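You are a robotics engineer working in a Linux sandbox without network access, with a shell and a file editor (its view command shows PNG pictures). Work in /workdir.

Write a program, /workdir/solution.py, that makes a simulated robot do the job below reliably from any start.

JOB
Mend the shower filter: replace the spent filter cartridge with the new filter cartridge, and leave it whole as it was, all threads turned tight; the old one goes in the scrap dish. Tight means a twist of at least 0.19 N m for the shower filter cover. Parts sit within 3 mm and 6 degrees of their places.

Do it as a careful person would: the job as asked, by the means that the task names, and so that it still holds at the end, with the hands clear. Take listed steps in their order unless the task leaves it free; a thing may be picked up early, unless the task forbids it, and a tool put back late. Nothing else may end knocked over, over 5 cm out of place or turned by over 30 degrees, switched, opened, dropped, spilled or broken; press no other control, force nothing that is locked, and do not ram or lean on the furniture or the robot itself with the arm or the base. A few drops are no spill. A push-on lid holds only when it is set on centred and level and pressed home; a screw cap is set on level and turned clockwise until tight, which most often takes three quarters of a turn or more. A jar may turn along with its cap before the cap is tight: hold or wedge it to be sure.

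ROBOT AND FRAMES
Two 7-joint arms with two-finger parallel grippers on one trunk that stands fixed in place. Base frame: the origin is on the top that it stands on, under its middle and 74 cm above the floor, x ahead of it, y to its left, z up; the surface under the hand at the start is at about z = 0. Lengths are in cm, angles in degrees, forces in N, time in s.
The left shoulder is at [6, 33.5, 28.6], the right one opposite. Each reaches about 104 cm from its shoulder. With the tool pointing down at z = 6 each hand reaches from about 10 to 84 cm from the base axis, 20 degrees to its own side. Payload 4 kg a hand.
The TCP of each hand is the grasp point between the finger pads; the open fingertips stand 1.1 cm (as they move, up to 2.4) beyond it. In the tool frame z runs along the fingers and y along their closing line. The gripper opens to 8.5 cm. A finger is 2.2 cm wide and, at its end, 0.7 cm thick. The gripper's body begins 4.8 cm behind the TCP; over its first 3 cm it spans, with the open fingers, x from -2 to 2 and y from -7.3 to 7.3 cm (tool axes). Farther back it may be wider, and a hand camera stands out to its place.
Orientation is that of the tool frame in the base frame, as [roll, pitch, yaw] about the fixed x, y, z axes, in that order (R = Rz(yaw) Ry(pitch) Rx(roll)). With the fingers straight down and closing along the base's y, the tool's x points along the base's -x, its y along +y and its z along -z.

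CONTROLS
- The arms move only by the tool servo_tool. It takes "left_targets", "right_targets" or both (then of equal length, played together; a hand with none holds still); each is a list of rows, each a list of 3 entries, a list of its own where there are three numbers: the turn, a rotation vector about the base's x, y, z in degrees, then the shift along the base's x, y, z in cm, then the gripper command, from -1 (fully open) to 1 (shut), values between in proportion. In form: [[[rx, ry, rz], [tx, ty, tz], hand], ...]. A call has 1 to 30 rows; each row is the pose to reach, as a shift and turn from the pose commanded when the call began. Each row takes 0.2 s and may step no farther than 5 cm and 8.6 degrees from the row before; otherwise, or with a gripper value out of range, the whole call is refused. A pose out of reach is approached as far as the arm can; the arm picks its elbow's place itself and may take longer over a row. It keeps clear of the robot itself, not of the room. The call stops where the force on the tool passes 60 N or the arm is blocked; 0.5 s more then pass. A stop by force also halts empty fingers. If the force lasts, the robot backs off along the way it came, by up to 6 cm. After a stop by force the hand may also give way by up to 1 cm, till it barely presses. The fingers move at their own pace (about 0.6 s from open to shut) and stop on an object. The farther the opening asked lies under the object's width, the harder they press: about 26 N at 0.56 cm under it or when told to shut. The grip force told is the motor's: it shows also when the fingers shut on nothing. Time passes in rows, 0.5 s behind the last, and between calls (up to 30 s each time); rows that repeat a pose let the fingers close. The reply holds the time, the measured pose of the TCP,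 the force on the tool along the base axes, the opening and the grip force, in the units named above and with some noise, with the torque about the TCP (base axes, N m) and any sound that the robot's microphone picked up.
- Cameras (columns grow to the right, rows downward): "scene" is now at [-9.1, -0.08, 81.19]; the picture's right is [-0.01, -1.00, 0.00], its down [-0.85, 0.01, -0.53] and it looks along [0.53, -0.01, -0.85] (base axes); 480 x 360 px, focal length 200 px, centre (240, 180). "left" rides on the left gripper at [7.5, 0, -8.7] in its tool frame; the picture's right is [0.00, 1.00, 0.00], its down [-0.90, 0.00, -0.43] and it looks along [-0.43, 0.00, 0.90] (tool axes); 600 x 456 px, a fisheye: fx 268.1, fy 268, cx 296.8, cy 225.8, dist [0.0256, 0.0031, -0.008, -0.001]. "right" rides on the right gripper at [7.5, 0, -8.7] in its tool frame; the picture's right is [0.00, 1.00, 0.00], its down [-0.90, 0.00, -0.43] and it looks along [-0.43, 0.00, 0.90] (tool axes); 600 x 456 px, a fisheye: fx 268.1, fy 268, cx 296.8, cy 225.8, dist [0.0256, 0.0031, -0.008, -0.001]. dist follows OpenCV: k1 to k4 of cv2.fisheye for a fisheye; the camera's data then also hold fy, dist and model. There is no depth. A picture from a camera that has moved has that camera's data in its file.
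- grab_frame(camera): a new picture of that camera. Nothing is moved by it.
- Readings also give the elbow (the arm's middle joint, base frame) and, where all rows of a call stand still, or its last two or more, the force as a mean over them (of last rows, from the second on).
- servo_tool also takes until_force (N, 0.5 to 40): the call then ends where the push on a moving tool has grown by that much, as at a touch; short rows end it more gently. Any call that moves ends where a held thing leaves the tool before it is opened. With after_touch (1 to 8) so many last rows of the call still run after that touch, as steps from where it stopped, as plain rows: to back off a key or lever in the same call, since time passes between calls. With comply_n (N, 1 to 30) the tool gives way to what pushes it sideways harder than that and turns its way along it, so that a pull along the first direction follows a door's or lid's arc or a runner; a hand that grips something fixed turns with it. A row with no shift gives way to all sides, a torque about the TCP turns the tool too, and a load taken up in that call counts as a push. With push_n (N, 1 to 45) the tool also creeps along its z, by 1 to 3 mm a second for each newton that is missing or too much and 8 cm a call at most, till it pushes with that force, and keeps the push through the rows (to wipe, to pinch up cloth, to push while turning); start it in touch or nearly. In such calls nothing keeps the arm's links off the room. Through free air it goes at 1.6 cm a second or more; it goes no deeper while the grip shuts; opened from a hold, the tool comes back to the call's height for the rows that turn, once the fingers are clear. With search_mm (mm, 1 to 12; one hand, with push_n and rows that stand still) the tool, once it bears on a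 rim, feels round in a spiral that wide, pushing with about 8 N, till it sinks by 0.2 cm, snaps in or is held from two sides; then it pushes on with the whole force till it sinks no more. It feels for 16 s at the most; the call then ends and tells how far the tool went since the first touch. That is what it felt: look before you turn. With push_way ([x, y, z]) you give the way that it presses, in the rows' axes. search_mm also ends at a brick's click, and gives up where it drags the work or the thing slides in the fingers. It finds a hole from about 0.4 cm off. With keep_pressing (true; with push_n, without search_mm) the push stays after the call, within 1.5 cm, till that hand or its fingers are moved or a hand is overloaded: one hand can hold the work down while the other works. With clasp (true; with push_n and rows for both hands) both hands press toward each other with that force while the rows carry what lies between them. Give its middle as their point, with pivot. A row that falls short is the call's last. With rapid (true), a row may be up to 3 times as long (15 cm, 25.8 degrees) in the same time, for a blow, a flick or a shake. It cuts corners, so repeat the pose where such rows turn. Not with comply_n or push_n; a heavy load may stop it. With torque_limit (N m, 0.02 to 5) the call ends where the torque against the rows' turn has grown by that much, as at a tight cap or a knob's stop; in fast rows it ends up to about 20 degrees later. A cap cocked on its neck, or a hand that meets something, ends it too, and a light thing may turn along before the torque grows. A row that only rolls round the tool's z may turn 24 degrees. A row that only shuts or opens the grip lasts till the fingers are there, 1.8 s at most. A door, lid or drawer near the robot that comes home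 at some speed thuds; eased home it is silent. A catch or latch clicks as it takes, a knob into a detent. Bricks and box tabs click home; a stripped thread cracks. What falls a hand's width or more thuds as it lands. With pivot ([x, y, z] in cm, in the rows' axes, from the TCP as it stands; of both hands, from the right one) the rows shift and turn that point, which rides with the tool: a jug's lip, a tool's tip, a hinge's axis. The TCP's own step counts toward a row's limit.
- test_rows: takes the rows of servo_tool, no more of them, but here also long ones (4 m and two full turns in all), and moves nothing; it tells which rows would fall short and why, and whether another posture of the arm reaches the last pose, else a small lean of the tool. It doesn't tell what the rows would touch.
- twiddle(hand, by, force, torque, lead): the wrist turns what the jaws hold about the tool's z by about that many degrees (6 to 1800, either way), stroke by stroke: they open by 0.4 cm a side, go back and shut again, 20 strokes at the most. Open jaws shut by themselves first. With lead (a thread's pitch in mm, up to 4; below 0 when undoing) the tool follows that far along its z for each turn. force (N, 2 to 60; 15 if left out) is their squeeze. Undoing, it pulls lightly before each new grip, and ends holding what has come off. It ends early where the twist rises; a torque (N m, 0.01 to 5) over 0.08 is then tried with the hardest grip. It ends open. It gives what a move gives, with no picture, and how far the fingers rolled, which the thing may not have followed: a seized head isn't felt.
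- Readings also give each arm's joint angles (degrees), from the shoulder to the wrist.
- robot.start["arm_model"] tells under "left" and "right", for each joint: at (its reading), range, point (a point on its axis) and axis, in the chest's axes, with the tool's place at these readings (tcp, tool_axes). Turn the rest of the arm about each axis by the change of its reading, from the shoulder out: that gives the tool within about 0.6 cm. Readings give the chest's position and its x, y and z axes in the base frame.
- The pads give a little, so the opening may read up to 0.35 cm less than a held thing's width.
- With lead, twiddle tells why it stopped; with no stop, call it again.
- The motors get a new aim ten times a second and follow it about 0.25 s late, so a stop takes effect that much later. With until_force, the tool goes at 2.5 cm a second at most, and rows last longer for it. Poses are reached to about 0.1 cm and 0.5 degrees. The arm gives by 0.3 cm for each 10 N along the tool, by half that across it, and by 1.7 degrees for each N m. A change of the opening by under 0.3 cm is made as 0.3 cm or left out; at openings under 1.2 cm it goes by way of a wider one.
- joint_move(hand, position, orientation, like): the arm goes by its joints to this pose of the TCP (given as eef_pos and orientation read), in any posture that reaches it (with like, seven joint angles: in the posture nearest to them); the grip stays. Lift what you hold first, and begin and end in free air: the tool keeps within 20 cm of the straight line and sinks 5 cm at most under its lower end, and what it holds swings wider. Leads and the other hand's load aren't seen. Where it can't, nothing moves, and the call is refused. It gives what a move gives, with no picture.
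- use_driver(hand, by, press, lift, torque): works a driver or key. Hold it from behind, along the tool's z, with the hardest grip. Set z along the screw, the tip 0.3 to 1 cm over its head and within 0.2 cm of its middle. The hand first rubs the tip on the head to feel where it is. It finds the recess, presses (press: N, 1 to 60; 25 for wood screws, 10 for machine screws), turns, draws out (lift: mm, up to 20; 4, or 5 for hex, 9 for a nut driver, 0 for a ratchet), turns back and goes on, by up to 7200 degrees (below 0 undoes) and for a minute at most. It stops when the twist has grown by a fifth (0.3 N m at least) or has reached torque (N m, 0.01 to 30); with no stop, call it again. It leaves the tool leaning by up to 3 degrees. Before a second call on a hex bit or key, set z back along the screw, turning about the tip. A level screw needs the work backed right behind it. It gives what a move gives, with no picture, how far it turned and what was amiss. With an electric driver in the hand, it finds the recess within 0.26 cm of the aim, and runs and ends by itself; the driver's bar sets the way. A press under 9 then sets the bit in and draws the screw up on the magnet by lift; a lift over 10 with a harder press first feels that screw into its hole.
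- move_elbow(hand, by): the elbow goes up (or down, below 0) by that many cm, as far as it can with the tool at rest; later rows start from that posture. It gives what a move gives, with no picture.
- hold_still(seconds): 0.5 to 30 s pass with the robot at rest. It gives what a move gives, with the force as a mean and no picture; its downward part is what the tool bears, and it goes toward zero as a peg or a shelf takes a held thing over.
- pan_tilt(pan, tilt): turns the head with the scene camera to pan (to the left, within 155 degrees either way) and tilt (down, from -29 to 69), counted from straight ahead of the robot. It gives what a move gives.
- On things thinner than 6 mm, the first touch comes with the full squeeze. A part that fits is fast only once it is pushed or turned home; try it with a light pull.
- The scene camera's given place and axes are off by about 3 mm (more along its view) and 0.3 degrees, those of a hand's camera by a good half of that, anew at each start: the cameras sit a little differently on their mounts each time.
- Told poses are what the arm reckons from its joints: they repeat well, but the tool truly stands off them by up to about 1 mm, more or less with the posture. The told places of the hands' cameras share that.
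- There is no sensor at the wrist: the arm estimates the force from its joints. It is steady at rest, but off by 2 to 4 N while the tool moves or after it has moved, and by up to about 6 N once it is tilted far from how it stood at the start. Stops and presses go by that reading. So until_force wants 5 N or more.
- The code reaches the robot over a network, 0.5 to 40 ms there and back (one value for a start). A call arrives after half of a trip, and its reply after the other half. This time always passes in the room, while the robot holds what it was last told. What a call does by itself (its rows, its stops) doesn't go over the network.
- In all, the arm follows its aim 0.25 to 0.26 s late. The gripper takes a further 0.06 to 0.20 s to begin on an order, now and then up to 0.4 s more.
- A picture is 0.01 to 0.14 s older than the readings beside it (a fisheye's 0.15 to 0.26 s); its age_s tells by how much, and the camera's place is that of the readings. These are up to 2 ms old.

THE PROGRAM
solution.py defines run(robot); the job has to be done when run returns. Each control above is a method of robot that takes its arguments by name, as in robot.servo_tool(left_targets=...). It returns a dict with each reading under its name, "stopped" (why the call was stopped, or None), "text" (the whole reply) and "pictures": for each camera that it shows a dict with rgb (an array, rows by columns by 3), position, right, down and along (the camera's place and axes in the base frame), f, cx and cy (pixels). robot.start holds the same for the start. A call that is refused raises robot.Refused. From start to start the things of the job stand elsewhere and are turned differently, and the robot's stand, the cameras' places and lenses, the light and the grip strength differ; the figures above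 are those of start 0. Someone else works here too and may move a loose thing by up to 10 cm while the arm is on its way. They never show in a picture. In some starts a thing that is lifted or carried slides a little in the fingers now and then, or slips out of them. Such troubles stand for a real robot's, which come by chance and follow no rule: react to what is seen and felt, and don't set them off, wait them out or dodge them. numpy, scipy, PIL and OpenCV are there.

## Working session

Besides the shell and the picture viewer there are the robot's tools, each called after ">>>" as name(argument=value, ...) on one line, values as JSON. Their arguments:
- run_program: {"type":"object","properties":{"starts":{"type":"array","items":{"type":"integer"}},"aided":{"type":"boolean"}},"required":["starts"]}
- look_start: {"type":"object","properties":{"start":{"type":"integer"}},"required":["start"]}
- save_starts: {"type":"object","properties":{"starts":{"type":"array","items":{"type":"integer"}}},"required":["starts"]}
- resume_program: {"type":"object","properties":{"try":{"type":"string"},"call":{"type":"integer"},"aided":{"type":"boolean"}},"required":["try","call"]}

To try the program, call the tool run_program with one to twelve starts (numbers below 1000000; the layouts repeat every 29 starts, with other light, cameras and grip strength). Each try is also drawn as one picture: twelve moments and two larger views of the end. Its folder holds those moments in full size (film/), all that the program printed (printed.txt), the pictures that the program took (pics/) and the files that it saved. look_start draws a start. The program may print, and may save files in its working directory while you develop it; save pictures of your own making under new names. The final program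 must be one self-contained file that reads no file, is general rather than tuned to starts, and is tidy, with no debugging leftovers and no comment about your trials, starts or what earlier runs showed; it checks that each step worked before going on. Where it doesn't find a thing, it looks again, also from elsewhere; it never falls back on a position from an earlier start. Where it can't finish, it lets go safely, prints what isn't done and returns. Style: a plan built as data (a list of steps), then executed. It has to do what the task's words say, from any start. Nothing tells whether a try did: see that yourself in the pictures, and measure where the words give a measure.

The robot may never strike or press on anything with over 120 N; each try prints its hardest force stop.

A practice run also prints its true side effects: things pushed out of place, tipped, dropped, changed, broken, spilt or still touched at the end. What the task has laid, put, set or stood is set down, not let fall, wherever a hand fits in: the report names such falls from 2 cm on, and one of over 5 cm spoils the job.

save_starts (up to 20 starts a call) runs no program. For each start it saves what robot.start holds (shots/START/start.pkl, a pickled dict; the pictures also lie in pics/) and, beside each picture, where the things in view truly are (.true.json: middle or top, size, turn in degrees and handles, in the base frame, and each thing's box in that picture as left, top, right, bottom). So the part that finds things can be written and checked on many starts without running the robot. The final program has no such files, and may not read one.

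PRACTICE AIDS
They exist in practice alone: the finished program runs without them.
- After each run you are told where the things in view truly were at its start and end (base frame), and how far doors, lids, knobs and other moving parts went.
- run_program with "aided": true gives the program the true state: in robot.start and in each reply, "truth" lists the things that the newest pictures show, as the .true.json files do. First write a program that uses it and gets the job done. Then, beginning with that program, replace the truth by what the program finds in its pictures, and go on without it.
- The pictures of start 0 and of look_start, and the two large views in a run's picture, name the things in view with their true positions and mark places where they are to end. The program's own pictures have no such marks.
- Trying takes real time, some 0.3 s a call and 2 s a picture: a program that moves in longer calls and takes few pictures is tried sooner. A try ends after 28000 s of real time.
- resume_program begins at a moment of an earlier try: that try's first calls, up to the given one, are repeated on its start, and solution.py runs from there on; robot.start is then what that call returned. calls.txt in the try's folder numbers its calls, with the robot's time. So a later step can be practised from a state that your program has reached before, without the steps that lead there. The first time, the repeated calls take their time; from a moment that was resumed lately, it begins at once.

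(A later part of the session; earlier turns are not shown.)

```bash
cd /workdir && cat src/c_vision.py
```

```text
# ---------------------------------------------------------------- the eyes

# Middle and spread of log(red / green), log(blue / green) and log(brightness).
COLOURS = {
    "yellow": ((0.21, -0.72, 5.0), (0.10, 0.22, 0.9)),
    "orange": ((0.55, -0.64, 5.4), (0.14, 0.20, 0.6)),
    "brown": ((0.39, -0.44, 4.6), (0.10, 0.14, 0.4)),
    "wood": ((0.21, -0.32, 5.3), (0.06, 0.09, 0.45)),
    "blue": ((-0.42, 0.48, 5.2), (0.20, 0.20, 0.9)),
    "slate": ((-0.07, 0.07, 4.8), (0.07, 0.07, 0.5)),
    "green": ((-0.065, -0.06, 4.9), (0.045, 0.05, 0.5)),
    "white": ((0.02, -0.04, 5.4), (0.08, 0.09, 0.5)),
    "steel": ((0.03, -0.02, 5.0), (0.05, 0.07, 0.7)),
    "dark": ((0.03, -0.04, 4.2), (0.09, 0.11, 0.45)),
}


def cartridge_outline(cap, pleats):
    return [(0.67, 1.93, cap), (2.08, 1.87, None), (2.08, 1.6, pleats),
            (2.08, -1.6, None), (2.08, -1.87, cap), (0.67, -1.93, None)]


def ring_outline(radius, hole, face, side):
    return [(hole, 0.45, face), (radius, 0.38, side), (radius, -0.35, face), (hole, -0.45, None)]


# The corners of each turned shape from top to foot: radius, height over its
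# middle, and the colour of the face that follows (None if it tells nothing).
OUTLINES = {
    COVER: [(0.0, 4.1, "dark"), (0.68, 4.1, "yellow"), (1.02, 4.05, "yellow"), (1.05, 2.95, "steel"),
            (2.42, 2.85, None), (2.9, 2.22, None), (2.9, 1.55, "dark"), (2.9, -1.2, None),
            (2.9, -4.05, None), (2.5, -4.05, None)],
    SEAL: ring_outline(1.5, 0.65, "orange", "orange"),
    SCREEN: ring_outline(1.9, 0.74, "steel", None),
    SPENT: cartridge_outline("slate", "brown"),
    NEW: cartridge_outline("blue", "white"),
}
POST_TIP = [(0.0, POST_TOP, "white"), (0.6, POST_TOP - 0.1, None)]
COLLAR = [(2.18, 3.5, "white"), (2.5, 3.5, None)]


def resemblance(hue, name):
    middle, spread = np.array(COLOURS[name], np.float32)
    return np.exp(-0.5 * (((hue - middle) / spread) ** 2).sum(-1))


def colour_cast(hue):
    """The tint that best explains a picture of mostly table, board and white things."""
    casts = grid(*[np.arange(-0.12, 0.121, 0.02)] * 2, [0]).astype(np.float32)
    pixels = hue[60:-60:8, 90:-90:8].reshape(-1, 3) - casts[:, None]
    fit = np.log(0.2 + sum(resemblance(pixels, name) for name in ("wood", "green", "white"))).mean(1)
    self_debug.append(casts[np.argmax(fit - norm(casts) ** 2)])
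    return casts[np.argmax(fit - norm(casts) ** 2)]
self_debug = []

class View:
    """A picture and its camera. The mount (a shift and a turn in the camera's
    own axes) corrects where the camera is said to be."""

    def __init__(self, picture, mount):
        self.picture = picture
        self.remount(mount)
        rgb = cv2.GaussianBlur(picture["rgb"].astype(np.float32), (0, 0), 0.8)
        dx, dy = (cv2.Sobel(np.sqrt(rgb), -1, *order) / 8 for order in ((1, 0), (0, 1)))
        xx, yy, xy = (dx * dx).sum(2), (dy * dy).sum(2), (dx * dy).sum(2)
        self.edges = np.dstack([xx - yy, 2 * xy]) / (np.sqrt(xx + yy + 1e-6) * np.sqrt(xx + yy + 0.25))[..., None]
        self.broad_edges = 1.5 * cv2.GaussianBlur(self.edges, (0, 0), 2.0)
        red, green, blue = cv2.split(np.log(rgb + 8))
        hue = np.dstack([red - green, blue - green, np.maximum(np.maximum(red, green), blue)])
        hue -= colour_cast(hue)
        self.colours = {name: resemblance(hue, name) for name in COLOURS}

    def remount(self, mount):
        axes = np.array([self.picture[name] for name in ("right", "down", "along")], float)
        self.position = self.picture["position"] + mount[:3] @ axes
        self.axes = Rotation.from_rotvec(mount[3:], degrees=True).as_matrix() @ axes

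    def pixels(self, x, y, z):
        """Of points given in the camera's axes."""
        picture = self.picture
        if picture.get("model") == "fisheye":
            off_axis = np.hypot(x, y) + 1e-6
            angle = np.arctan2(off_axis, z)
            square, (k1, k2, k3, k4) = np.minimum(angle * angle, 2.0), picture["dist"]
            scale = angle * (1 + square * (k1 + square * (k2 + square * (k3 + square * k4)))) / off_axis
        else:
            scale = 1 / np.maximum(z, 1e-3)
        return np.stack([picture["cx"] + picture["f"] * scale * x,
                         picture["cy"] + picture.get("fy", picture["f"]) * scale * y], -1).astype(np.float32)

    def project(self, points):
        return self.pixels(*np.moveaxis((points - self.position) @ self.axes.T, -1, 0))

    @staticmethod
    def sample(image, pixels):
        values = cv2.remap(image, pixels.reshape(len(pixels), -1, 2), None, cv2.INTER_LINEAR)
        return values.reshape(pixels.shape[:-1] + image.shape[2:])

    def edge_along(self, pixels, tangents, broad):
        """From 1 where the picture has an edge along the tangent to -1 where it has one across."""
        edges = self.sample(self.broad_edges if broad else self.edges, pixels)
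        x, y = tangents[..., 0], tangents[..., 1]
        return -(edges[..., 0] * (x * x - y * y) + edges[..., 1] * 2 * x * y) / (x * x + y * y + 1e-6)

    def likeness(self, outline, centres, axes, broad=False):
        """How well the picture shows the edges and the colours of a turned shape, for each pose."""
        radius, height = np.array([corner[:2] for corner in outline], np.float32).T
        centres, axes = (centres - self.position) @ self.axes.T, axes @ self.axes.T
        rise = -(centres * axes).sum(-1)
        toward = -centres - rise[:, None] * axes
        frames = np.stack([unit(toward), np.cross(axes, unit(toward)), axes, centres]).astype(np.float32)
        away, rise = norm(toward)[:, None, None], rise[:, None, None]
        circle = level(np.linspace(0, 360, 12 if broad else 32, endpoint=False)).astype(np.float32)

        def place(x, y, z):
            return self.pixels(*(x * a + y * b + z * c + d for a, b, c, d in frames.transpose(2, 0, 1)[..., None, None]))

        def rings(radii, heights):
            return place(radii[:, None] * circle[:, 0], radii[:, None] * circle[:, 1], heights[:, None])

        mid_radius, mid_height = (radius[1:] + radius[:-1]) / 2, (height[1:] + height[:-1]) / 2
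        normals = unit(np.c_[-np.diff(height), np.diff(radius)])
        facing = (normals[:, :1] * (away * circle[:, 0] - mid_radius[:, None])
                  + normals[:, 1:] * (rise - mid_height[:, None])) / np.hypot(away, rise)
        shown = np.clip(5 * facing, 0, 1)

        corners = rings(radius, height)
        weight = np.maximum(shown[:, np.r_[0, :len(normals)]], shown[:, np.r_[:len(normals), -1]]) * np.sqrt(radius)[:, None]
        edges = self.edge_along(corners, np.roll(corners, 1, 2) - np.roll(corners, -1, 2), broad)
        total, count = (weight * edges).sum((1, 2)), weight.sum((1, 2))

        widest = height[radius == radius.max()]
        cosine = np.minimum(radius.max() / away, 1)
        flanks = place(radius.max() * cosine, radius.max() * np.sqrt(1 - cosine ** 2) * [[1], [-1]],
                       np.linspace(widest.min(), widest.max(), 8))
        weight = len(circle) / 12 * np.ptp(widest) * (1 - cosine[:, 0, 0] ** 2) * (away / np.hypot(away, rise))[:, 0, 0]
        total += 2 * weight * self.edge_along(flanks, np.gradient(flanks, axis=2), broad).mean((1, 2))
        edge = total / (count + 2 * weight + 1e-6)

        faces = rings(mid_radius, mid_height)
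        area = np.maximum(facing, 0) * np.sqrt(mid_radius * np.hypot(np.diff(radius), np.diff(height)))[:, None]
        known = [index for index, corner in enumerate(outline) if corner[2]]
        colour = sum((area[:, index] * self.sample(self.colours[outline[index][2]], faces[:, index])).sum(1)
                     for index in known) / (area[:, known].sum((1, 2)) + 0.2)
        return edge, colour


def climb(score, starts, spread, rounds=9):
    """The best parameters that a narrowing random search finds near the starts, and their score."""
    random = np.random.default_rng(0)
    best = np.array(starts, float)
    for width in np.geomspace(1, 0.06, rounds):
        trials = best[:, None] + width * np.asarray(spread) * random.normal(size=(len(best), 40 * len(spread), len(spread)))
        trials[:, 0] = best
        scores = score(trials.reshape(-1, len(spread))).reshape(len(best), -1)
        best = trials[np.arange(len(best)), scores.argmax(1)]
        order = np.argsort(-scores.max(1))[:max(1, 2 * len(best) // 3)]
        best = best[order]
    return best[0], scores.max()


def grid(*ranges):
    return np.stack(np.meshgrid(*ranges, indexing="ij"), -1).reshape(-1, len(ranges))


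def peaks(score, candidates, count, apart):
    """The best candidates, no two of them nearer each other than apart."""
    scores = np.concatenate([score(part) for part in np.array_split(candidates, 1 + len(candidates) // 4000)])
    chosen = []
    while len(chosen) < count and scores.max() > -np.inf:
        chosen.append(candidates[scores.argmax()])
        scores[norm(candidates - chosen[-1]) < apart] = -np.inf
    return chosen


class Eyes:
    """Finds things by fitting their known shapes to pictures."""

    def __init__(self, robot):
        self.robot = robot
        self.mount = np.zeros(6)

    def look(self, camera):
        picture = self.robot.grab_frame(camera=camera)["pictures"][camera]
        return View(picture, np.zeros(6) if camera == "scene" else self.mount)

    @staticmethod
    def match(views, outline, centres, axes=UP, broad=False):
        """Near 0 for a pose that the views don't show, 0.5 to 1 for one that they do."""
        axes = unit(np.broadcast_to(axes, centres.shape))
        edge, colour = np.mean([view.likeness(outline, centres, axes, broad) for view in views], 0)
        return 0.65 * edge + 0.35 * colour - 1.5 * np.maximum(0, 0.2 - colour)

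    @staticmethod
    def rectangle(view, image, size, z, places):
        """How much more of the image lies in a level rectangle than round it, for each (x, y, turn)."""
        inside = grid(*[np.linspace(-side / 2 + 0.5, side / 2 - 0.5, int(side ** 0.5) + 3) for side in size])
        border = inside[(abs(inside) == abs(inside).max(0)).any(1)]
        outside = border + 1.5 * np.sign(border) * (abs(border) == abs(border).max(0))
        offsets = np.vstack([inside, border, outside])
        points = (np.c_[places[:, :2], np.full(len(places), z)][:, None]
                  + offsets[:, :1] * level(places[:, 2:]) + offsets[:, 1:] * level(places[:, 2:] + 90))
        values = view.sample(image, view.project(points))
        return (values[:, :-len(outside)].mean(1) - values[:, -len(outside):].mean(1)) / 2

    def find_board(self, view):
        """The board's middle and its direction from the filter to the dish."""
        image = view.colours["green"] + view.colours["yellow"] - view.colours["wood"]

        def score(places):
            return self.rectangle(view, image, (BOARD_LENGTH, BOARD_WIDTH), BOARD_TOP, places)

        places = grid(np.arange(5, 75, 3.0), np.arange(-45, 46, 3.0), np.arange(0, 180, 5.0))
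        (x, y, direction), best = climb(score, peaks(score, places, 4, 8), (2, 2, 2))
        middle = np.array([x, y, 0])
        dish, clearness = self.find_dish(view, middle, 40.0)
        self.debug = best, clearness
        if best < 0.25 or clearness < 0.2:
            return None
        return middle, direction + 180 * ((dish - middle) @ level(direction) < 0), dish

    def find_dish(self, view, near, reach):
        """The dish's middle, and how clearly it shows."""
        image = 1.5 * view.colours["yellow"] - view.colours["green"] - view.colours["wood"]

        def score(places):
            return self.rectangle(view, image, (11.0, 9.0), DISH_RIM, places)

        steps = np.arange(-reach, reach + 0.1, 1.5)
        places = grid(near[0] + steps, near[1] + steps, np.arange(0, 180, 30.0))
        place, best = climb(score, peaks(score, places, 3, 3), (1, 1, 10))
        return at_height(place, 0), best

    def find_post(self, views, part, near, reach, rise=(0.0, 0.0)):
        """Where the post is with this part (or none) topmost, and how far that
        stands over its seat, within the bounds given; and how well this matches."""
        def score(places, broad=False):
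            foot = places * [1, 1, 0]
            if part is None:
                top = self.match(views, COLLAR, foot, UP, broad)
            else:
                z = part.seat + part.height / 2 + np.clip(places[:, 2:], *rise)
                top = self.match(views, OUTLINES[part], foot + z * UP, UP, broad)
            if part is COVER or rise[1] > 1:
                return top
            return 0.7 * top + 0.3 * self.match(views, POST_TIP, foot, UP, broad)

        steps = np.arange(-reach, reach + 0.01, 0.1 + reach / 40)
        places = grid(near[0] + steps, near[1] + steps, np.arange(rise[0], rise[1] + 0.01, 0.3))
        place, best = climb(score, peaks(lambda places: score(places, True), places, 4, 0.4), (0.15, 0.15, 0.2))
        return at_height(place, 0), float(np.clip(place[2], *rise)), best

    def calibrate(self, views, post):
        """Fit the camera's mount and the post's place to views of the cover from several sides."""
        top = (COVER.seat + COVER.height) * UP
        for _ in range(2):
            pixels = [view.project(self.find_post([view], COVER, post, 0.8)[0] + top) for view in views]

            def misfit(guess):
                for view in views:
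                    view.remount(guess[:6])
                seen = [view.project(at_height(guess[6:], 0) + top) for view in views]
                return np.r_[guess[:6] / 0.17, np.ravel(np.subtract(seen, pixels)) / 0.7]

            def slopes(guess):
                return np.stack([(misfit(guess + step) - misfit(guess - step)) / 0.02 for step in 0.01 * np.eye(8)], 1)

            guess = least_squares(misfit, np.r_[self.mount, post[:2]], slopes, loss="soft_l1", f_scale=2).x
            self.mount, post = guess[:6], at_height(guess[6:], 0)
            misfit(guess)
        return post

    def find_loose(self, views, part, bench, near, reach):
        """The pose of a part that stands, lies or leans within reach of a place, and how well it matches."""
        def resting(poses):
            lying = np.round(poses[:, 3:] / 9)
            lift = np.where(lying, part.radius, part.height / 2)
            floor = bench.floor(poses[:, :3] * [1, 1, 0])[:, None]
            return poses[:, :3] * [1, 1, 0] + (floor + lift) * UP, np.where(lying, level(poses[:, 2] * 20), UP)

        def resting_score(poses, broad=False):
            return self.match(views, OUTLINES[part], *resting(poses), broad)

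        def free_score(poses):
            sunk = np.maximum(0, min(part.radius, part.height / 2) - 0.2 - poses[:, 2])
            return self.match(views, OUTLINES[part], poses[:, :3], poses[:, 3:]) - sunk

        view = views[0]
        pitch = view.position[2] / 50
        spots = np.c_[near[:2] + grid(*[np.arange(-reach, reach, pitch)] * 2)]
        points = np.c_[spots, np.full(len(spots), 2.0)]
        column, row = view.project(points).T
        spots = spots[(abs(column - 300) < 260) & (abs(row - 140) < 130) & bench.may_hold(points, part)]
        if not len(spots):
            return None, 0.0
        turns = [(0, 0)] + [(angle / 20, 9) for angle in range(0, 360 if part is COVER else 180, 15)]
        poses = np.c_[np.repeat(spots, len(turns), 0), np.tile(turns, (len(spots), 1))]
        starts = peaks(lambda poses: resting_score(poses, True), poses, 10, 1.5)
        pose, best = climb(resting_score, starts, (pitch / 2, pitch / 2, 0.4, 0))
        (centre,), (axis,) = resting(pose[None])
        starts = [np.r_[centre, 2 * axis]] * 3 + [np.r_[middle, 2 * way] for middle, way in zip(*resting(np.array(starts[:3])))]
        pose, free = climb(free_score, starts, [0.4] * 6, 12)
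        self.debug = best, free
        if free > best + 0.06:
            centre, axis, best = pose[:3], unit(pose[3:]), free
        return Pose(centre, -axis if part is not COVER and axis[2] < 0 else axis), best

    def find_held(self, view, hand, part, before):
        """A held part's pose in the tool's axes, and how well it matches. It is
        taken to sit as deep and as straight as before, unless the view says otherwise."""
        def in_tool(poses):
            x, z, pitch = poses.T
            return np.c_[x, 0 * x, z], np.c_[np.sin(np.radians(pitch)), 0 * x, -np.cos(np.radians(pitch))]

        def score(poses, broad=False):
            centres, axes = in_tool(poses)
            return self.match([view], OUTLINES[part], hand.position + hand.turn.apply(centres), hand.turn.apply(axes), broad)

        known = np.array([before.centre[0], before.centre[2], pitch_of(before)])
        pose, best = climb(score, [known], (0.2, 0, 0))
        poses = known + grid(np.arange(-1.5, 1.6, 0.25), np.arange(-1, 4, 0.25), np.arange(-40, 41, 8.0))
        moved, better = climb(score, [pose] + peaks(lambda poses: score(poses, True), poses, 4, 1), (0.2, 0.2, 4))
        self.debug = best, better, moved - known
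        if better > best + 0.05:
            pose, best = moved, better
        (centre,), (axis,) = in_tool(pose[None])
        return Pose(centre, axis), best
```

```bash
cd /workdir && cat src/d_room.py && cat src/e_job.py
```

```text
# ---------------------------------------------------------------- the bench

class Bench:
    """Where the things are, and how much room they leave for a hand."""

    def __init__(self, middle, direction, post, dish):
        self.middle, self.direction = middle, direction
        self.along, self.sideways = level(direction), level(direction + 90)
        self.post, self.dish = post, dish
        self.stack = [SPENT, SCREEN, SEAL, COVER]
        self.loose = {}

    def on_board(self, points, margin=0.0):
        offset = points - self.middle
        return ((abs(offset @ self.along) < BOARD_LENGTH / 2 + margin)
                & (abs(offset @ self.sideways) < BOARD_WIDTH / 2 + margin))

    def in_dish(self, points):
        offset = points - self.dish
        return (abs(offset @ self.along) < 5.2) & (abs(offset @ self.sideways) < 4.2)

    def floor(self, points):
        """The height of what a part at these places stands on."""
        return np.where(self.in_dish(points), DISH_FLOOR, BOARD_TOP * self.on_board(points))

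    def may_hold(self, points, part):
        """Whether the part could lie at these places, or they belong to something else."""
        free = norm((points - self.post)[:, :2]) > 2.5
        for other, pose in self.loose.items():
            if other is not part:
                free &= norm((points - pose.centre)[:, :2]) > other.radius
        return free

    def obstacles(self, ignore):
        """Upright cylinders (middle, radius, top) round the things."""
        top = COVER.seat + COVER.height if COVER in self.stack else POST_TOP
        things = [(self.post, 5.2, NEST_TOP), (self.post, FLANGE_RADIUS, 3.5),
                  (self.post, max([0.6] + [part.radius for part in self.stack]), top)]
        things += [(self.dish + side * self.along, 5.2, DISH_RIM) for side in (-1.2, 1.2)]
        for part, pose in self.loose.items():
            if part is not ignore:
                points = rim_points(part, pose)
                things.append((pose.centre, norm((points - pose.centre)[:, :2]).max(), points[:, 2].max()))
        return things

    def headroom(self, stances, balls, margin, ignore=None):
        """How far each stance could sink before one of the balls (tool frame),
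        widened by the margin, meets something."""
        points = stances[:, None, :3] + np.einsum("nij,kj->nki", turn_of(stances).as_matrix(), balls[:, :3])
        reach = balls[:, 3] + margin
        offset = points - self.middle
        leaflet = np.clip(2 * (offset @ self.sideways + reach - LEAFLET_FOOT), 0, LEAFLET_TOP)
        ground = np.maximum(leaflet * (abs(offset @ self.along) < LEAFLET_HALF_WIDTH + reach),
                            BOARD_TOP * self.on_board(points, reach))
        for middle, radius, top in self.obstacles(ignore):
            ground = np.maximum(ground, top * (norm((points - middle)[..., :2]) < radius + reach))
        return (points[..., 2] - balls[:, 3] - ground).min(axis=1)

    def crowding(self, stances, gap, ignore=None, balls=slice(None)):
        """A cost that grows as the hand comes near things."""
        outline = hand_outline(gap)[balls]
        return sum(weight * (self.headroom(stances, outline, margin, ignore) < 0)
                   for margin, weight in ((0.0, 8), (0.6, 4), (1.3, 2), (2.0, 1), (3.0, 0.4)))


# ---------------------------------------------------------------- the job

class Job:
    HIGH = 36.0
    HOLD_LEAN = 65.0
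    STROKE = 285.0

    def __init__(self, robot):
        self.robot = robot
        readings = dict(robot.start)
        self.hands = [Hand(robot, side, readings) for side in ("left", "right")]
        self.worker, self.holder = self.hands
        self.eyes = Eyes(robot)
        self.bench = None
        self.held = None
        self.in_hand = None

    # ---- moving about

    def look(self):
        return self.eyes.look(self.worker)

    def check_grip(self):
        if self.held and self.worker.gap < max(self.held.radius, self.worker.opening + 0.15):
            part, self.held = self.held, None
            self.bench.loose[part] = upright(part, self.worker.position, self.bench.floor(self.worker.position))
            raise Dropped(f"the {part.name} slipped out of the fingers")

    def carry(self, corners, **options):
        """Move the worker, minding what it holds."""
        arrived = self.worker.go(corners, **options)
        self.check_grip()
        if not arrived:
            raise Trouble("the working hand did not get where it was sent")

    def travel(self, target, rest=1):
        """Take the worker to a stance, no higher than the things on the way demand."""
        hand = self.worker
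        balls = hand_outline(hand.gap if self.held else max(hand.gap, hand.opening))
        if self.held:
            points = rim_points(self.held, self.in_hand)
            balls = np.vstack([balls, np.c_[points, np.full(len(points), 0.5)]])
        path = np.vstack([hand.aim, hand.line(target, 1.5, 10.0)])
        needed = path[:, 2] - self.bench.headroom(path, balls, 2.0) + 1.8
        needed = np.maximum(needed, min(hand.aim[2], target[2]))
        path[:, 2] = np.minimum(np.maximum.accumulate(needed), np.maximum.accumulate(needed[::-1])[::-1])
        path[:, 2] = np.maximum(path[:, 2], np.linspace(hand.aim[2], target[2], len(path)) if not self.held else 0)
        self.carry(np.vstack([path, target]), step=2.5 if self.held else 4.0, rest=rest)

    def best(self, stances, gap, ignore=None):
        """Of the stances, the one with most room that is least strained."""
        hand = self.worker
        cost = (self.bench.crowding(stances, gap, ignore) + 3 * hand.strain(stances)
                + abs(stances[:, 3] - hand.aim[3]) / 400)
        return stances[np.argmin(cost)]

    def headings(self, point):
        return self.worker.unwound(self.bench.direction + np.arange(0, 360, 15.0), point)

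    def above(self, point, z, heading=None):
        hand, position = self.worker, at_height(point, z)
        if heading is None:
            heading = hand.aim[3] + hand.radial(position) - hand.radial(hand.aim[:3])
            heading = np.clip(heading, hand.radial(position) - 135, hand.radial(position) + 135)
        return stance(position, heading, hand.lean_for(position))

    def stand_by(self, hand):
        """Lift a hand and move it out to its own side."""
        place = np.array([30.0, np.sign(hand.shoulder[1]) * 58.0, self.HIGH + 2])
        wound = np.clip(hand.wound, -135, 135)
        hand.reach([hand.at(max(hand.aim[2], self.HIGH)), stance(place, hand.radial(place) + wound)], rest=0)

    def raise_elbow(self, hand):
        hand.readings.update(self.robot.move_elbow(hand=hand.side, by=20))

    # ---- finding things

    def survey(self):
        self.bench = self.eyes.find_bench(self)
        bench = self.bench

        def awkwardness(hand):
            post, dish = (norm((point - hand.shoulder)[:2]) for point in (bench.post, bench.dish))
            return 3 * max(0, 33 - post) + 3 * max(0, post - 62) + max(0, 26 - dish) + max(0, dish - 66) + post / 50

        self.worker, self.holder = sorted(self.hands, key=awkwardness)
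        hand = self.worker
        self.stand_by(self.holder)
        hand.opening = 8.5
        hand.reach(hand.at(self.HIGH), rest=0)
        hand.reach(stance(hand.aim[:3], hand.radial(hand.aim[:3])), spin=23, rest=0)
        self.raise_elbow(hand)
        hand.reach(self.above(bench.post, self.HIGH), rest=0)
        self.calibrate()
        self.find(NEW)

    def calibrate(self):
        """Look at the cover from several sides, to learn where it is and how the camera sits."""
        hand, bench = self.worker, self.bench
        radial, views = hand.radial(bench.post), []
        for z, roll, back in ((24, 0, 3), (15, 0, 7), (14.5, 0, 0), (14.5, 120, 0), (14.5, -120, 0)):
            target = self.above(bench.post - back * level(radial), z, radial + roll)
            hand.reach(target, spin=23 if roll else 8, rest=2)
            view = self.look()
            pose = self.eyes.find_on_post(view, COVER, bench.post, 1.0 if views else 5.0)
            if pose:
                views.append((view, pose))
                bench.post = at_height(pose.centre, 0)
        if len(views) < 3:
            raise Trouble("the cover was not found")
        bench.post = at_height(self.eyes.calibrate(views), 0)

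    def find(self, part):
        """Look for a loose part from high up: where it was, then all along the bench."""
        bench = self.bench
        guess = bench.loose[part].centre if part in bench.loose else (bench.post + bench.dish) / 2
        for place in (guess, bench.post, bench.middle, bench.dish):
            self.travel(self.above(place, 22.0), rest=2)
            pose = self.eyes.find_loose(self.look(), part, bench, guess, 40.0)
            if pose:
                bench.loose[part] = pose
                return
        raise Trouble(f"the {part.name} was not found")

    def see_post(self, view):
        """Update the post's place from whatever is topmost on it."""
        top = self.bench.stack[-1] if self.bench.stack else None
        pose = self.eyes.find_on_post(view, top, self.bench.post, 1.0)
        if pose is None:
            raise Trouble(f"the {top.name if top else 'post'} is not where it should be")
        self.bench.post = at_height(pose.centre, 0)

    def see_held(self, view):
        self.check_grip()
        self.in_hand = self.eyes.find_held(view, self.held, self.in_hand) or self.in_hand

    # ---- taking and leaving parts

    def close_on(self, part, pose):
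        hand = self.worker
        hand.grip(0.0 if part in self.bench.stack else part.squeeze)
        if abs(hand.gap - 2 * part.radius + 0.12) > 0.33:
            hand.grip(min(8.5, 2 * part.radius + 2))
            hand.go(hand.shifted(4 * UP))
            raise Trouble(f"the fingers did not close on the {part.name}")
        back = hand.turn.inv()
        self.held = part
        self.in_hand = Pose(back.apply(pose.centre - hand.position) * [1, 0, 1], unit(back.apply(pose.axis) * [1, 0, 1]))

    def let_go(self):
        self.worker.grip(min(8.5, 2 * self.held.radius + 1.5))
        self.held = None

    @staticmethod
    def grip_height(part):
        """Of the TCP over the middle of an upright part."""
        return part.bite + tip_reach(2 * part.radius) - part.height / 2

    def grasps(self, part, pose):
        """Stances in which the fingers can take a part by its round side."""
        toward = unit(pose.axis * [1, 1, 0])
        lean = lean_to(toward, pose.tilt) if pose.tilt > 3 else self.worker.lean_for(pose.centre + 2 * UP)
        position = pose.centre + self.grip_height(part) * pose.axis
        return np.array([stance(position, heading, lean) for heading in self.headings(position)])

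    def pick_up(self, part):
        """Take a loose part, looking again on the way down."""
        hand, bench = self.worker, self.bench
        hand.opening = min(8.5, 2 * part.radius + 2.4)
        for _ in range(6):
            pose = bench.loose[part]
            grasp = self.best(self.grasps(part, pose), hand.opening, part)
            back = -turn_of(grasp).apply(UP)
            self.travel(grasp + stance((part.height - part.bite + 3.0) * back, 0), rest=2)
            seen = self.eyes.find_loose(self.look(), part, bench, pose.centre, 2.5)
            if seen is None:
                self.find(part)
                continue
            bench.loose[part] = seen
            if norm(seen.centre - pose.centre) < 0.7:
                break
        else:
            raise Trouble(f"the {part.name} could not be found for sure")
        grasps = self.grasps(part, seen)
        grasp = grasps[np.argmin(abs(grasps[:, 3] - grasp[3]))]
        hand.reach(grasp + stance(1.0 * back, 0), step=1.5, rest=0)
        hand.settle(grasp, step=0.5)
        self.close_on(part, seen)
        del bench.loose[part]
        self.carry(hand.shifted(2.5 * UP), step=1.5, rest=2)
        self.see_held(self.look())

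    def holding_stance(self, point, foot, heading):
        """The stance that holds the part upright with its foot at this height."""
        pitch = np.degrees(np.arctan2(self.in_hand.axis[0], -self.in_hand.axis[2]))
        centre = upright(self.held, point, foot).centre
        lean = lean_to(level(heading), -pitch) if abs(pitch) > 2.5 else self.worker.lean_for(centre + 2 * UP)
        pose = stance(centre, heading, lean)
        return pose - stance(turn_of(pose).apply(self.in_hand.centre), 0)

    def set_down(self, point, heading):
        """Stand the held part at a place, let go and see that it stands there."""
        hand, part, bench = self.worker, self.held, self.bench
        floor = bench.floor(point)
        target = self.holding_stance(point, floor, heading)
        self.travel(target + stance(2.5 * UP, 0))
        touched = hand.feel_down(target[2] - 1.5, target[2])
        self.check_grip()
        if not touched or hand.position[2] > target[2] + 2.2:
            self.carry(hand.shifted(2.5 * UP))
            raise Trouble(f"the {part.name} found no footing")
        self.let_go()
        bench.loose[part] = upright(part, point, floor)
        back = -hand.turn.apply(UP)
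        hand.reach(hand.shifted((part.height - part.bite + 3.0) * back), rest=2)
        seen = self.eyes.find_loose(self.look(), part, bench, bench.loose[part].centre, 3.0)
        if seen is None:
            self.find(part)
        else:
            bench.loose[part] = seen

    def free_spot(self):
        """The best place and heading for putting the held part aside."""
        bench, hand, part = self.bench, self.worker, self.held
        spots = np.array([bench.middle + u * bench.along + v * bench.sideways
                          for u in np.arange(-38, 38.1, 1.5) for v in (-3.6, -1.8, 0, 1.8, 3.6)])
        wanted = [(bench.post, 11.5, 2), (bench.dish, 11.5, 2), (np.zeros(3), 20, 3), (self.holder.shoulder, 22, 3)]
        wanted += [(pose.centre, 12 if COVER in (part, other) else 8, 1) for other, pose in bench.loose.items()]
        cost = norm(spots - hand.aim[:3]) / 15
        for point, distance, weight in wanted:
            cost += weight * np.maximum(0, distance - norm((spots - point)[:, :2])) ** 1.5
        span = norm((spots - hand.shoulder)[:, :2])
        cost += 3 * np.maximum(0, 28.5 - span) + 3 * np.maximum(0, span - 68)
        if SPENT in bench.stack and part.height > 2:
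            side = level(self.hold_stance()[0][3] + 180)
            along = np.clip((spots - bench.post) @ side, 0, 2.4 * part.height)
            cost += 3 * np.maximum(0, 12 - norm((spots - bench.post - along[:, None] * side)[:, :2]))
        choices = []
        for index in np.argsort(cost)[:25]:
            headings = self.headings(spots[index])
            stances = np.array([self.holding_stance(spots[index], BOARD_TOP, heading) for heading in headings])
            room = (bench.crowding(stances, min(8.5, 2 * part.radius + 2.4)) + 3 * hand.strain(stances)
                    + abs(headings - hand.aim[3]) / 400)
            choices.append((cost[index] + room.min(), index, headings[np.argmin(room)]))
        _, index, heading = min(choices)
        return spots[index], heading

    def put_aside(self, part):
        if self.held is part:
            self.set_down(*self.free_spot())
        else:
            self.find(part)

    def discard(self, part):
        bench = self.bench
        if self.held is not part:
            self.find(part)
            if bench.floor(bench.loose[part].centre) == DISH_FLOOR:
                return
            self.pick_up(part)
        stances = np.array([self.holding_stance(bench.dish, 4.0, heading) for heading in self.headings(bench.dish)])
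        target = self.best(stances, 6.0)
        for _ in range(3):
            self.travel(self.holding_stance(bench.dish - 6 * level(target[3]), 8.0, target[3]), rest=2)
            seen = self.eyes.find_dish(self.look(), bench)
            if seen is not None:
                bench.dish = seen
                break
        self.set_down(bench.dish, target[3])
        if bench.floor(bench.loose[part].centre) != DISH_FLOOR:
            raise Trouble(f"the {part.name} is not in the dish")

    # ---- the cover's thread

    def stroke(self, angle, lift=0.0, **options):
        """Wind the open hand back, grip the cover and turn it along its thread."""
        hand = self.worker
        start = hand.radial(hand.aim[:3]) - angle / 2
        hand.reach(stance(hand.aim[:3], start), spin=23, rest=0)
        hand.grip(0.0)
        rise = angle * THREAD_RISE / THREAD_ANGLE + lift
        return hand.go(hand.shifted(rise * UP, angle), spin=23, rest=0, pressing=True, **options)

    def unscrew(self, part):
        hand, bench = self.worker, self.bench
        hand.opening = 8.5
        self.travel(self.above(bench.post, 14.5), rest=2)
        self.see_post(self.look())
        pose = upright(part, bench.post, part.seat)
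        hand.settle(stance(pose.centre + self.grip_height(part) * UP, hand.aim[3]), step=1.5)
        for last in (False, False, False, True):
            self.stroke(self.STROKE, 0.3 * last)
            if not last:
                hand.grip(7.0)
        self.close_on(part, Pose(hand.position - self.grip_height(part) * UP, UP))
        bench.stack.remove(part)
        self.lift_off()
        self.carry(hand.shifted(-6 * level(hand.aim[3])), step=2, rest=2)
        view = self.look()
        self.see_held(view)
        self.see_post(view)

    def lift_off(self):
        foot = self.worker.aim[2] - self.in_hand.centre[2] - self.held.height / 2
        self.carry(self.worker.shifted((POST_TOP + 2.2 - foot) * UP), step=1.5, rest=2)

    def tighten(self, part):
        """Turn the cover down its thread, then on in short strokes until it resists."""
        hand = self.worker
        for angle in [self.STROKE] * 4 + [90.0] * 6:
            self.stroke(-angle)
            twist = hand.read("ft_torque")[2]
            hand.grip(7.0)
            print('   twist', twist, hand.read("ft_torque")[2], hand.readings['stopped'] or '')
            if twist - hand.read("ft_torque")[2] > 0.33:
                break
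        else:
            raise Trouble("the cover did not come tight")
        hand.grip(8.5)
        hand.reach(hand.at(14.5), rest=2)
        self.see_post(self.look())
        top = part.seat + part.height + tip_reach(0.0)
        hand.grip(0.0)
        hand.feel_down(top - 0.6, top)
        print('   cover top', round(hand.position[2] - top, 2))
        hand.reach(hand.at(16.0), rest=0)

    # ---- pulling parts off the post

    def hold_stance(self):
        """The stance in which the holder best takes the base by its flange, and how crowded it is."""
        hand, bench = self.holder, self.bench
        own = np.sign(hand.shoulder[1])
        angles = own * np.arange(45, 136, 5.0)
        stances = np.array([stance(at_height(bench.post + 0.7 * level(angle), 3.9),
                                   hand.unwound(angle + 180, bench.post + 29 * level(angle)),
                                   lean_to(level(angle), self.HOLD_LEAN)) for angle in angles])
        back = -turn_of(stances).apply(UP)
        wrist = stances[:, :3] + hand.WRIST * back
        span = norm(wrist - hand.shoulder)
        body = np.r_[4, 5, 10:17]
        crowding = sum(bench.crowding(stances + np.c_[far * back, 0 * back], 8.0, balls=body) for far in (0, 6))
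        cost = (np.minimum(crowding, 6) + np.maximum(0, 29 - span) + np.maximum(0, span - 63)
                + np.maximum(0, 26 - norm(wrist[:, :2])) + abs(angles - own * 80) / 40
                + np.maximum(0, abs(stances[:, 3] - hand.radial(wrist)) - 165) / 10)
        return stances[np.argmin(cost)], crowding[np.argmin(cost)]

    def make_room(self):
        """Move a loose part that stands where the holder has to be."""
        bench = self.bench
        hold, crowding = self.hold_stance()
        if crowding > 3:
            middle = bench.post - 8 * level(hold[3])
            part = min(bench.loose, key=lambda part: norm((bench.loose[part].centre - middle)[:2]) - part.height)
            self.pick_up(part)
            self.put_aside(part)

    def hold_base(self, target):
        hand = self.holder
        back = -turn_of(target).apply(UP)
        near = target + stance(8 * back, 0)
        hand.opening = 8.0
        hand.reach(np.r_[near[:2], self.HIGH, near[3:]], rest=0)
        self.raise_elbow(hand)
        hand.reach(near, rest=0)
        hand.settle(target, step=1.5)
        hand.grip(0.0)
        print('   hold', hand.gap, hand.read('joint angles').round())
        if abs(hand.gap - 2 * FLANGE_RADIUS) > 0.35:
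            raise Trouble("the holding hand did not get the base")

    def release_base(self, target):
        hand = self.holder
        hand.go(target, pressing=True, rest=0)
        hand.grip(8.0)
        hand.reach(target + stance(-8 * turn_of(target).apply(UP), 0), rest=0)
        self.stand_by(hand)

    def pull(self, distance, rest_height):
        """Draw the gripped part upward while the holder bears down on the base."""
        steps = int(np.ceil(distance / 0.8))
        for _ in range(steps):
            self.carry(self.worker.shifted(distance / steps * UP), step=0.4, rest=0, pressing=True)
            lifted = self.holder.position[2] - rest_height
            if lifted > 0.1: print('   pull', self.worker.position, self.worker.read('ft_force'), 'holder', round(lifted, 2), self.holder.read('ft_force'))
            if lifted > 0.15:
                self.holder.go(self.holder.at(max(self.holder.aim[2] - lifted - 0.2, rest_height - 2.2)), pressing=True)

    def pull_off(self, part):
        hand, bench = self.worker, self.bench
        heading = hand.unwound(self.hold_stance()[0][3], bench.post)
        hand.opening = 2 * part.radius + 1.8
        self.travel(self.above(bench.post, 14.0, heading), rest=2)
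        self.see_post(self.look())
        hold, _ = self.hold_stance()
        hand.reach(self.above(bench.post, 20.0, hand.unwound(hold[3], bench.post)), rest=0)
        try:
            self.hold_base(hold)
            rest_height = self.holder.position[2]
            self.holder.go(self.holder.shifted(-0.9 * UP), step=0.3, pressing=True)
            hand.reach(hand.at(13.5), rest=2)
            self.see_post(self.look())
            pose = upright(part, bench.post, part.seat)
            z = pose.centre[2] + self.grip_height(part)
            shallow = max(0.0, 7.6 - z)
            hand.settle(stance(at_height(bench.post, z + shallow), hand.aim[3]), step=1.0)
            self.close_on(part, pose)
            if shallow:
                self.pull(2.0, rest_height)
                self.let_go()
                pose.centre[2] = hand.position[2] - self.in_hand.centre[2]
                hand.reach(hand.at(pose.centre[2] + self.grip_height(part)), step=1.0)
                self.close_on(part, pose)
            self.pull(POST_TOP + 0.8 - (pose.centre[2] - part.height / 2), rest_height)
            bench.stack.remove(part)
            self.lift_off()
            self.see_held(self.look())
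        finally:
            self.release_base(hold)

    # ---- putting parts on the post

    def fit(self, part):
        hand, bench = self.worker, self.bench
        if self.held is not part:
            self.pick_up(part)
        stances = np.array([self.holding_stance(bench.post, part.seat, h) for h in self.headings(bench.post)])
        stances[:, 2] = np.maximum(stances[:, 2], 12.0)
        heading = self.best(stances, 7.0)[3]
        self.travel(self.holding_stance(bench.post - 5 * level(heading), POST_TOP + 2.3, heading), rest=2)
        view = self.look()
        self.see_held(view)
        self.see_post(view)
        self.carry(self.holding_stance(bench.post, POST_TOP + 2.0, heading), step=2, rest=2)
        self.see_held(self.look())
        hand.settle(self.holding_stance(bench.post, POST_TOP + 0.6, heading), step=1.0)
        self.look()
        seated = self.holding_stance(bench.post, part.seat + THREAD_RISE * (part is COVER), heading)[2]
        touched = hand.feel_down(seated - 0.3, seated)
        self.check_grip()
        print('   fit %s touched %s short %.2f' % (part.name, touched, hand.position[2] - seated))
        self.look()
        if part in (NEW, SEAL):
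            for _ in range(14):
                if hand.position[2] < seated + 0.12 or hand.position[2] - hand.aim[2] > 1.5:
                    break
                hand.go(hand.at(max(hand.aim[2] - 0.7, min(seated - 0.5, hand.aim[2] - 0.3))), step=0.35, rest=0, pressing=True)
            print('   push', round(hand.position[2] - seated, 2), round(hand.position[2] - hand.aim[2], 2), hand.read('ft_force'))
            hand.go(hand.at(hand.position[2]), pressing=True, rest=0)
        if part is COVER:
            hand.go(hand.shifted(-0.03 * UP, -20), pressing=True, rest=0)
        self.let_go()
        bench.stack.append(part)
        if part is not COVER:
            hand.reach(hand.at(13.5), rest=2)
            self.see_post(self.look())
            self.press_home(part)

    def press_home(self, part):
        hand = self.worker
        hand.opening = 2.0
        level_top = part.seat + part.height + tip_reach(2.0)
        hand.settle(stance(at_height(self.bench.post, POST_TOP + tip_reach(2.0) + 0.8), hand.aim[3]))
        hand.feel_down(level_top - 0.5, level_top)
        print('   home touch', round(hand.position[2] - level_top, 2))
        hand.go(hand.at(level_top - 1.2), step=0.3, pressing=True)
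        print('   home', round(hand.position[2] - level_top, 2), hand.read('ft_force'))
        hand.go(hand.at(level_top + 0.2), pressing=True, rest=0)
        hand.reach(hand.at(13.5), rest=2)
        self.look()

    def withdraw(self):
        self.worker.reach(self.worker.at(26.0), rest=2)
        self.look()


PLAN = [
    ("find the filter, the new cartridge and the dish", Job.survey, ()),
    ("make room for the holding hand", Job.make_room, ()),
    ("unscrew the cover", Job.unscrew, (COVER,)),
    ("put the cover aside", Job.put_aside, (COVER,)),
    ("pull the seal off", Job.pull_off, (SEAL,)),
    ("put the seal aside", Job.put_aside, (SEAL,)),
    ("take the screen off", Job.pull_off, (SCREEN,)),
    ("put the screen aside", Job.put_aside, (SCREEN,)),
    ("pull the spent cartridge off", Job.pull_off, (SPENT,)),
    ("lay the spent cartridge in the dish", Job.discard, (SPENT,)),
    ("fit the new cartridge", Job.fit, (NEW,)),
    ("put the screen back", Job.fit, (SCREEN,)),
    ("put the seal back", Job.fit, (SEAL,)),
    ("set the cover on", Job.fit, (COVER,)),
    ("screw the cover tight", Job.tighten, (COVER,)),
    ("take the hands away", Job.withdraw, ()),
]
```

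```bash
cd /workdir && ls dev runs | head -100 && cat dev/vw.py && cat lg.py && cat dev/aid_eyes.py && cat dev/aid_run.py && cat dev/res_head.py && cat dev/p9.py && cat mont.py
```

```text
dev:
a1.py
a2.py
a3.py
a4.py
a5.py
a6.py
aid_eyes.py
aid_run.py
e1.py
e2.py
e3.py
fake.py
hand0.py
lib0.py
p1.py
p2.py
p3.py
p4.py
p5.py
p6.py
p7.py
p8.py
p9.py
r1.py
r2.py
r3.py
res_head.py
vw.py

runs:
003_start6
004_start5
005_start5
006_start5
007_start5
008_start5
009_start5
010_start0
010_start6
011_start0
011_start6
012_start6
013_start0
013_start10
013_start22
013_start3
014_start0
015_start0
015_start10
015_start22
015_start3
015_start5
016_start0
017_start0
018_start0
019_start0
020_start0
021_start0
022_start0
023_start0
024_start22
024_start5
024_start6
025_start22
025_start5
025_start6
026_start5
027_start5
028_start5
029_start1
029_start13
029_start14
029_start15
029_start16
029_start2
029_start20
029_start23
029_start24
029_start4
029_start8
029_start9
030_start1
import sys; sys.path.insert(0,'/workdir')
for f in ('a_base','b_hand','c_vision','d_room'): exec(open(f'/workdir/src/{f}.py').read())
from lg import load,bgr
from mont import mont
import glob,pickle,json,time
np.set_printoptions(suppress=True,precision=3,linewidth=200)
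NAMES={COVER:'shower filter cover',SEAL:'filter seal',SCREEN:'steel sediment screen',SPENT:'spent filter cartridge',NEW:'new filter cartridge'}
PART={p.name:p for p in NAMES}
def draw(im,view,outline,centre,axis,scale=1,origin=(0,0),col=(0,0,255)):
    a,b=across(axis)
    for r,h,_ in outline:
        if r==0: continue
        px=view.project(centre+h*axis+r*(level(np.arange(0,360,12.))[:,:2]@np.array([a,b])))
        for q in (px-origin+0.5)*scale-0.5: cv2.circle(im,(int(q[0]*8),int(q[1]*8)),6,col,-1,cv2.LINE_AA,3)
def zoom(view,shapes,w=60,size=330,at=None):
    c=view.project(shapes[0][1] if at is None else at); o=np.round(c).astype(int)-w
    im=cv2.getRectSubPix(view.picture['rgb'][...,::-1].copy(),(2*w,2*w),(float(o[0]+w-0.5),float(o[1]+w-0.5)))
    im=cv2.resize(im,(size,size),interpolation=cv2.INTER_CUBIC)
    for s in shapes: draw(im,view,*s,scale=size/2/w,origin=o)
    return im
import pickle,cv2,numpy as np
def load(run):
    L=pickle.load(open(f'runs/{run}/log.pkl','rb'))
    for P in L:
        P['rgb']=cv2.imdecode(np.frombuffer(P['rgb'],np.uint8),1)
        P['T']={t['name']:t for t in P.get('truth',[])}
    return L
def bgr(P): return P['rgb'][...,::-1].copy()


import pickle, sys
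np.set_printoptions(suppress=True, precision=2)
NAMES={COVER:'shower filter cover',SEAL:'filter seal',SCREEN:'steel sediment screen',SPENT:'spent filter cartridge',NEW:'new filter cartridge'}
LOG=[]; T={}; JOB=[]
def show(h,tag):
    print('  ',tag,'t',h.readings['time'],'p',h.position,'h %.0f'%h.aim[3],'F',h.read('ft_force'),'T',h.read('ft_torque'),'gap',h.gap,h.read('gripper_force'),'J',h.read('joint angles').round(),(h.readings['stopped'] or '')[:90],[l for l in h.readings['text'].split('\n') if not l.startswith(('left','right','chest','head','time','stopped'))] or '')
class Eyes:
    def __init__(s,robot):
        s.robot=robot; T.update({t['name']:t for t in robot.start['truth']})
    def look(s,h):
        rep=s.robot.grab_frame(camera=h.side); j=JOB[0]
        P=dict(rep['pictures'][h.side]); P['rgb']=cv2.imencode('.png',P['rgb'])[1].tobytes()
        tag=sys._getframe(2).f_code.co_name
        P.update(side=h.side,tag=tag,step=j.step,truth=rep['truth'],tcp=h.position,rpy=h.read('orientation'),gap=h.gap,time=h.readings['time'],held=j.held.name if j.held else None,stack=[p.name for p in j.bench.stack])
        LOG.append(P)
        for t in rep['truth']:
            o=T.get(t['name'])
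            if o and 'centre' in t and norm(np.subtract(t['centre'],o['centre']))>0.45 and t['name'] not in (NAMES.get(j.held),NAMES.get(j.last)): print('   MOVED',t['name'],o['centre'],t['centre'],t['tilt'],'t',P['time'])
            T[t['name']]=t
        if j.held:
            j.last=j.held; t=T[NAMES[j.held]]; c=h.turn.inv().apply(np.array(t['centre'])-h.position)
            if norm(c-j.in_hand.centre)>0.22: print('   SLID',j.held.name,tag,j.in_hand.centre,c,t['tilt'],'t',P['time'])
        s.h=h; return P
    def find_bench(s,job):
        g=lambda n:at_height(T[n]['centre'],0)
        return Bench(g('shower filter work board'),T['shower filter work board']['yaw'],g('shower filter base'),g('scrap dish'))
    def find_on_post(s,view,part,near,reach):
        t=T[NAMES[part] if part else 'shower filter base']
        if part and (norm((t['centre']-near)[:2])>reach or abs(t['centre'][2]-part.seat-part.height/2)>0.4 or 5<t['tilt']<175): print('   not on post',t); return None
        return Pose(np.array(T['shower filter base']['centre']),UP)
    def calibrate(s,views): return views[0][1].centre
    def find_loose(s,view,part,bench,near,reach):
        t=T[NAMES[part]]; c=np.array(t['centre'])
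        if norm((c-near)[:2])>reach: return None
        a=np.radians(t['tilt'])
        if 25<t['tilt']<170: print('   LYING',t); raise RuntimeError('lying')
        return Pose(c,UP*abs(np.cos(a))-bench.sideways*np.sin(a))
    def find_held(s,view,part,before):
        t=T[NAMES[part]]; c=s.h.turn.inv().apply(np.array(t['centre'])-s.h.position)
        return Pose(c*[1,0,1],before.axis)
    def find_dish(s,view,bench): return at_height(T['scrap dish']['centre'],0)


def run(robot):
    job=Job(robot); JOB.append(job); job.last=None
    try:
        for text,action,args in PLAN:
            for k in range(3):
                job.step=text; print('==',text,job.worker.readings['time'])
                try: action(job,*args); break
                except Trouble as e:
                    print('TROUBLE',e); show(job.worker,'w'); show(job.holder,'h')
                    if not isinstance(e,Dropped): raise
                    job.worker.opening=6; job.worker.go(job.worker.at(18),rest=8); job.look(); print('   DROP',T[NAMES[args[0]]])
                    if action in (Job.pull_off,Job.unscrew) and args[0] not in job.bench.stack: break
        print('FINAL',[(t['name'][:3]+t['name'][-4:],t['centre'],t['tilt']) for t in T.values() if 'tilt' in t])
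    finally:
        pickle.dump(LOG,open('log.pkl','wb'))


def revive(robot,start_side,stack,held=None,direction=None):
    job=Job(robot); JOB.append(job); job.last=None; job.step='resume'
    for c in ('scene','left','right'):
        for t in robot.grab_frame(camera=c)['truth']: T[t['name']]=t
    job.worker,job.holder=job.hands if start_side=='left' else job.hands[::-1]
    job.bench=job.eyes.find_bench(job); job.bench.stack=list(stack)
    for p,n in NAMES.items():
        if p not in stack and p is not held and n in T: job.bench.loose[p]=Pose(np.array(T[n]['centre']),UP)
    if held:
        h=job.worker; h.opening=0.0; job.held=held
        job.in_hand=Pose(h.turn.inv().apply(np.array(T[NAMES[held]]['centre'])-h.position)*[1,0,1],-UP)
    return job
def dump(): pickle.dump(LOG,open('log.pkl','wb'))
exec(open('/workdir/dev/vw.py').read())
# post finding
M=pickle.load(open('v/mounts.pkl','rb')); E=Eyes(None); R={}; bad=[]
for run in M:
    L=load(run); C=[P for P in L if P['tag']=='calibrate']; E.mount=np.zeros(6)
    c0=np.array(C[0]['T']['shower filter base']['centre']); post=E.calibrate([View(P,E.mount) for P in C],c0); off=post-c0*[1,1,0]
    for i,P in enumerate(L):
        if P['tag'] not in('unscrew','pull_off','fit','press_home','tighten') or 'shower filter base' not in P['T']: continue
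        b=np.array(P['T']['shower filter base']['centre'])*[1,1,0]+off
        if P['held'] and norm((P['tcp']-b)[:2])<3: continue
        top=PART[P['stack'][-1]] if P['stack'] else None
        v=View(P,E.mount); p,_,s=E.find_post([v],top,b+[0.3,-0.2,0],1.0)
        wrong={o.name if o else 'bare':E.find_post([v],o,b,1.0)[2] for o in (COVER,SEAL,SCREEN,NEW,SPENT,None) if o is not top} if i%3==0 else {}
        k=top.name if top else 'bare'; R.setdefault(k,[]).append((norm(p-b),s,wrong,run,i))
        if norm(p-b)>0.16 or s<0.5: bad.append((run,i,k,P['tag'],(p-b).round(2),round(s,2)))
for k,r in R.items():
    print(k,len(r),'err',np.percentile([x[0] for x in r],[50,90,100]),'score',np.percentile([x[1] for x in r],[0,10,50]),'wrong max',{o:round(float(max(x[2][o] for x in r if o in x[2])),2) for o in {o for x in r for o in x[2]}})
for b in bad: print(b)
import sys,cv2,numpy as np
def mont(files,cols,out,scale=1.0,labels=None):
    ims=[cv2.imread(f) if isinstance(f,str) else f for f in files]
    ims=[cv2.resize(i,None,fx=scale,fy=scale,interpolation=cv2.INTER_AREA if scale<1 else cv2.INTER_CUBIC) for i in ims]
    h=max(i.shape[0] for i in ims);w=max(i.shape[1] for i in ims)
    rows=(len(ims)+cols-1)//cols
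    M=np.zeros((rows*h,cols*w,3),np.uint8)
    for k,i in enumerate(ims):
        if i.ndim==2: i=cv2.cvtColor(i,cv2.COLOR_GRAY2BGR)
        i=i.copy()
        cv2.putText(i,str(labels[k]) if labels else str(k),(4,14),0,0.5,(0,255,255),1)
        M[k//cols*h:k//cols*h+i.shape[0],k%cols*w:k%cols*w+i.shape[1]]=i
    cv2.imwrite(out,M)
if __name__=='__main__':
    mont(sys.argv[4:],int(sys.argv[2]),sys.argv[1],float(sys.argv[3]))
```

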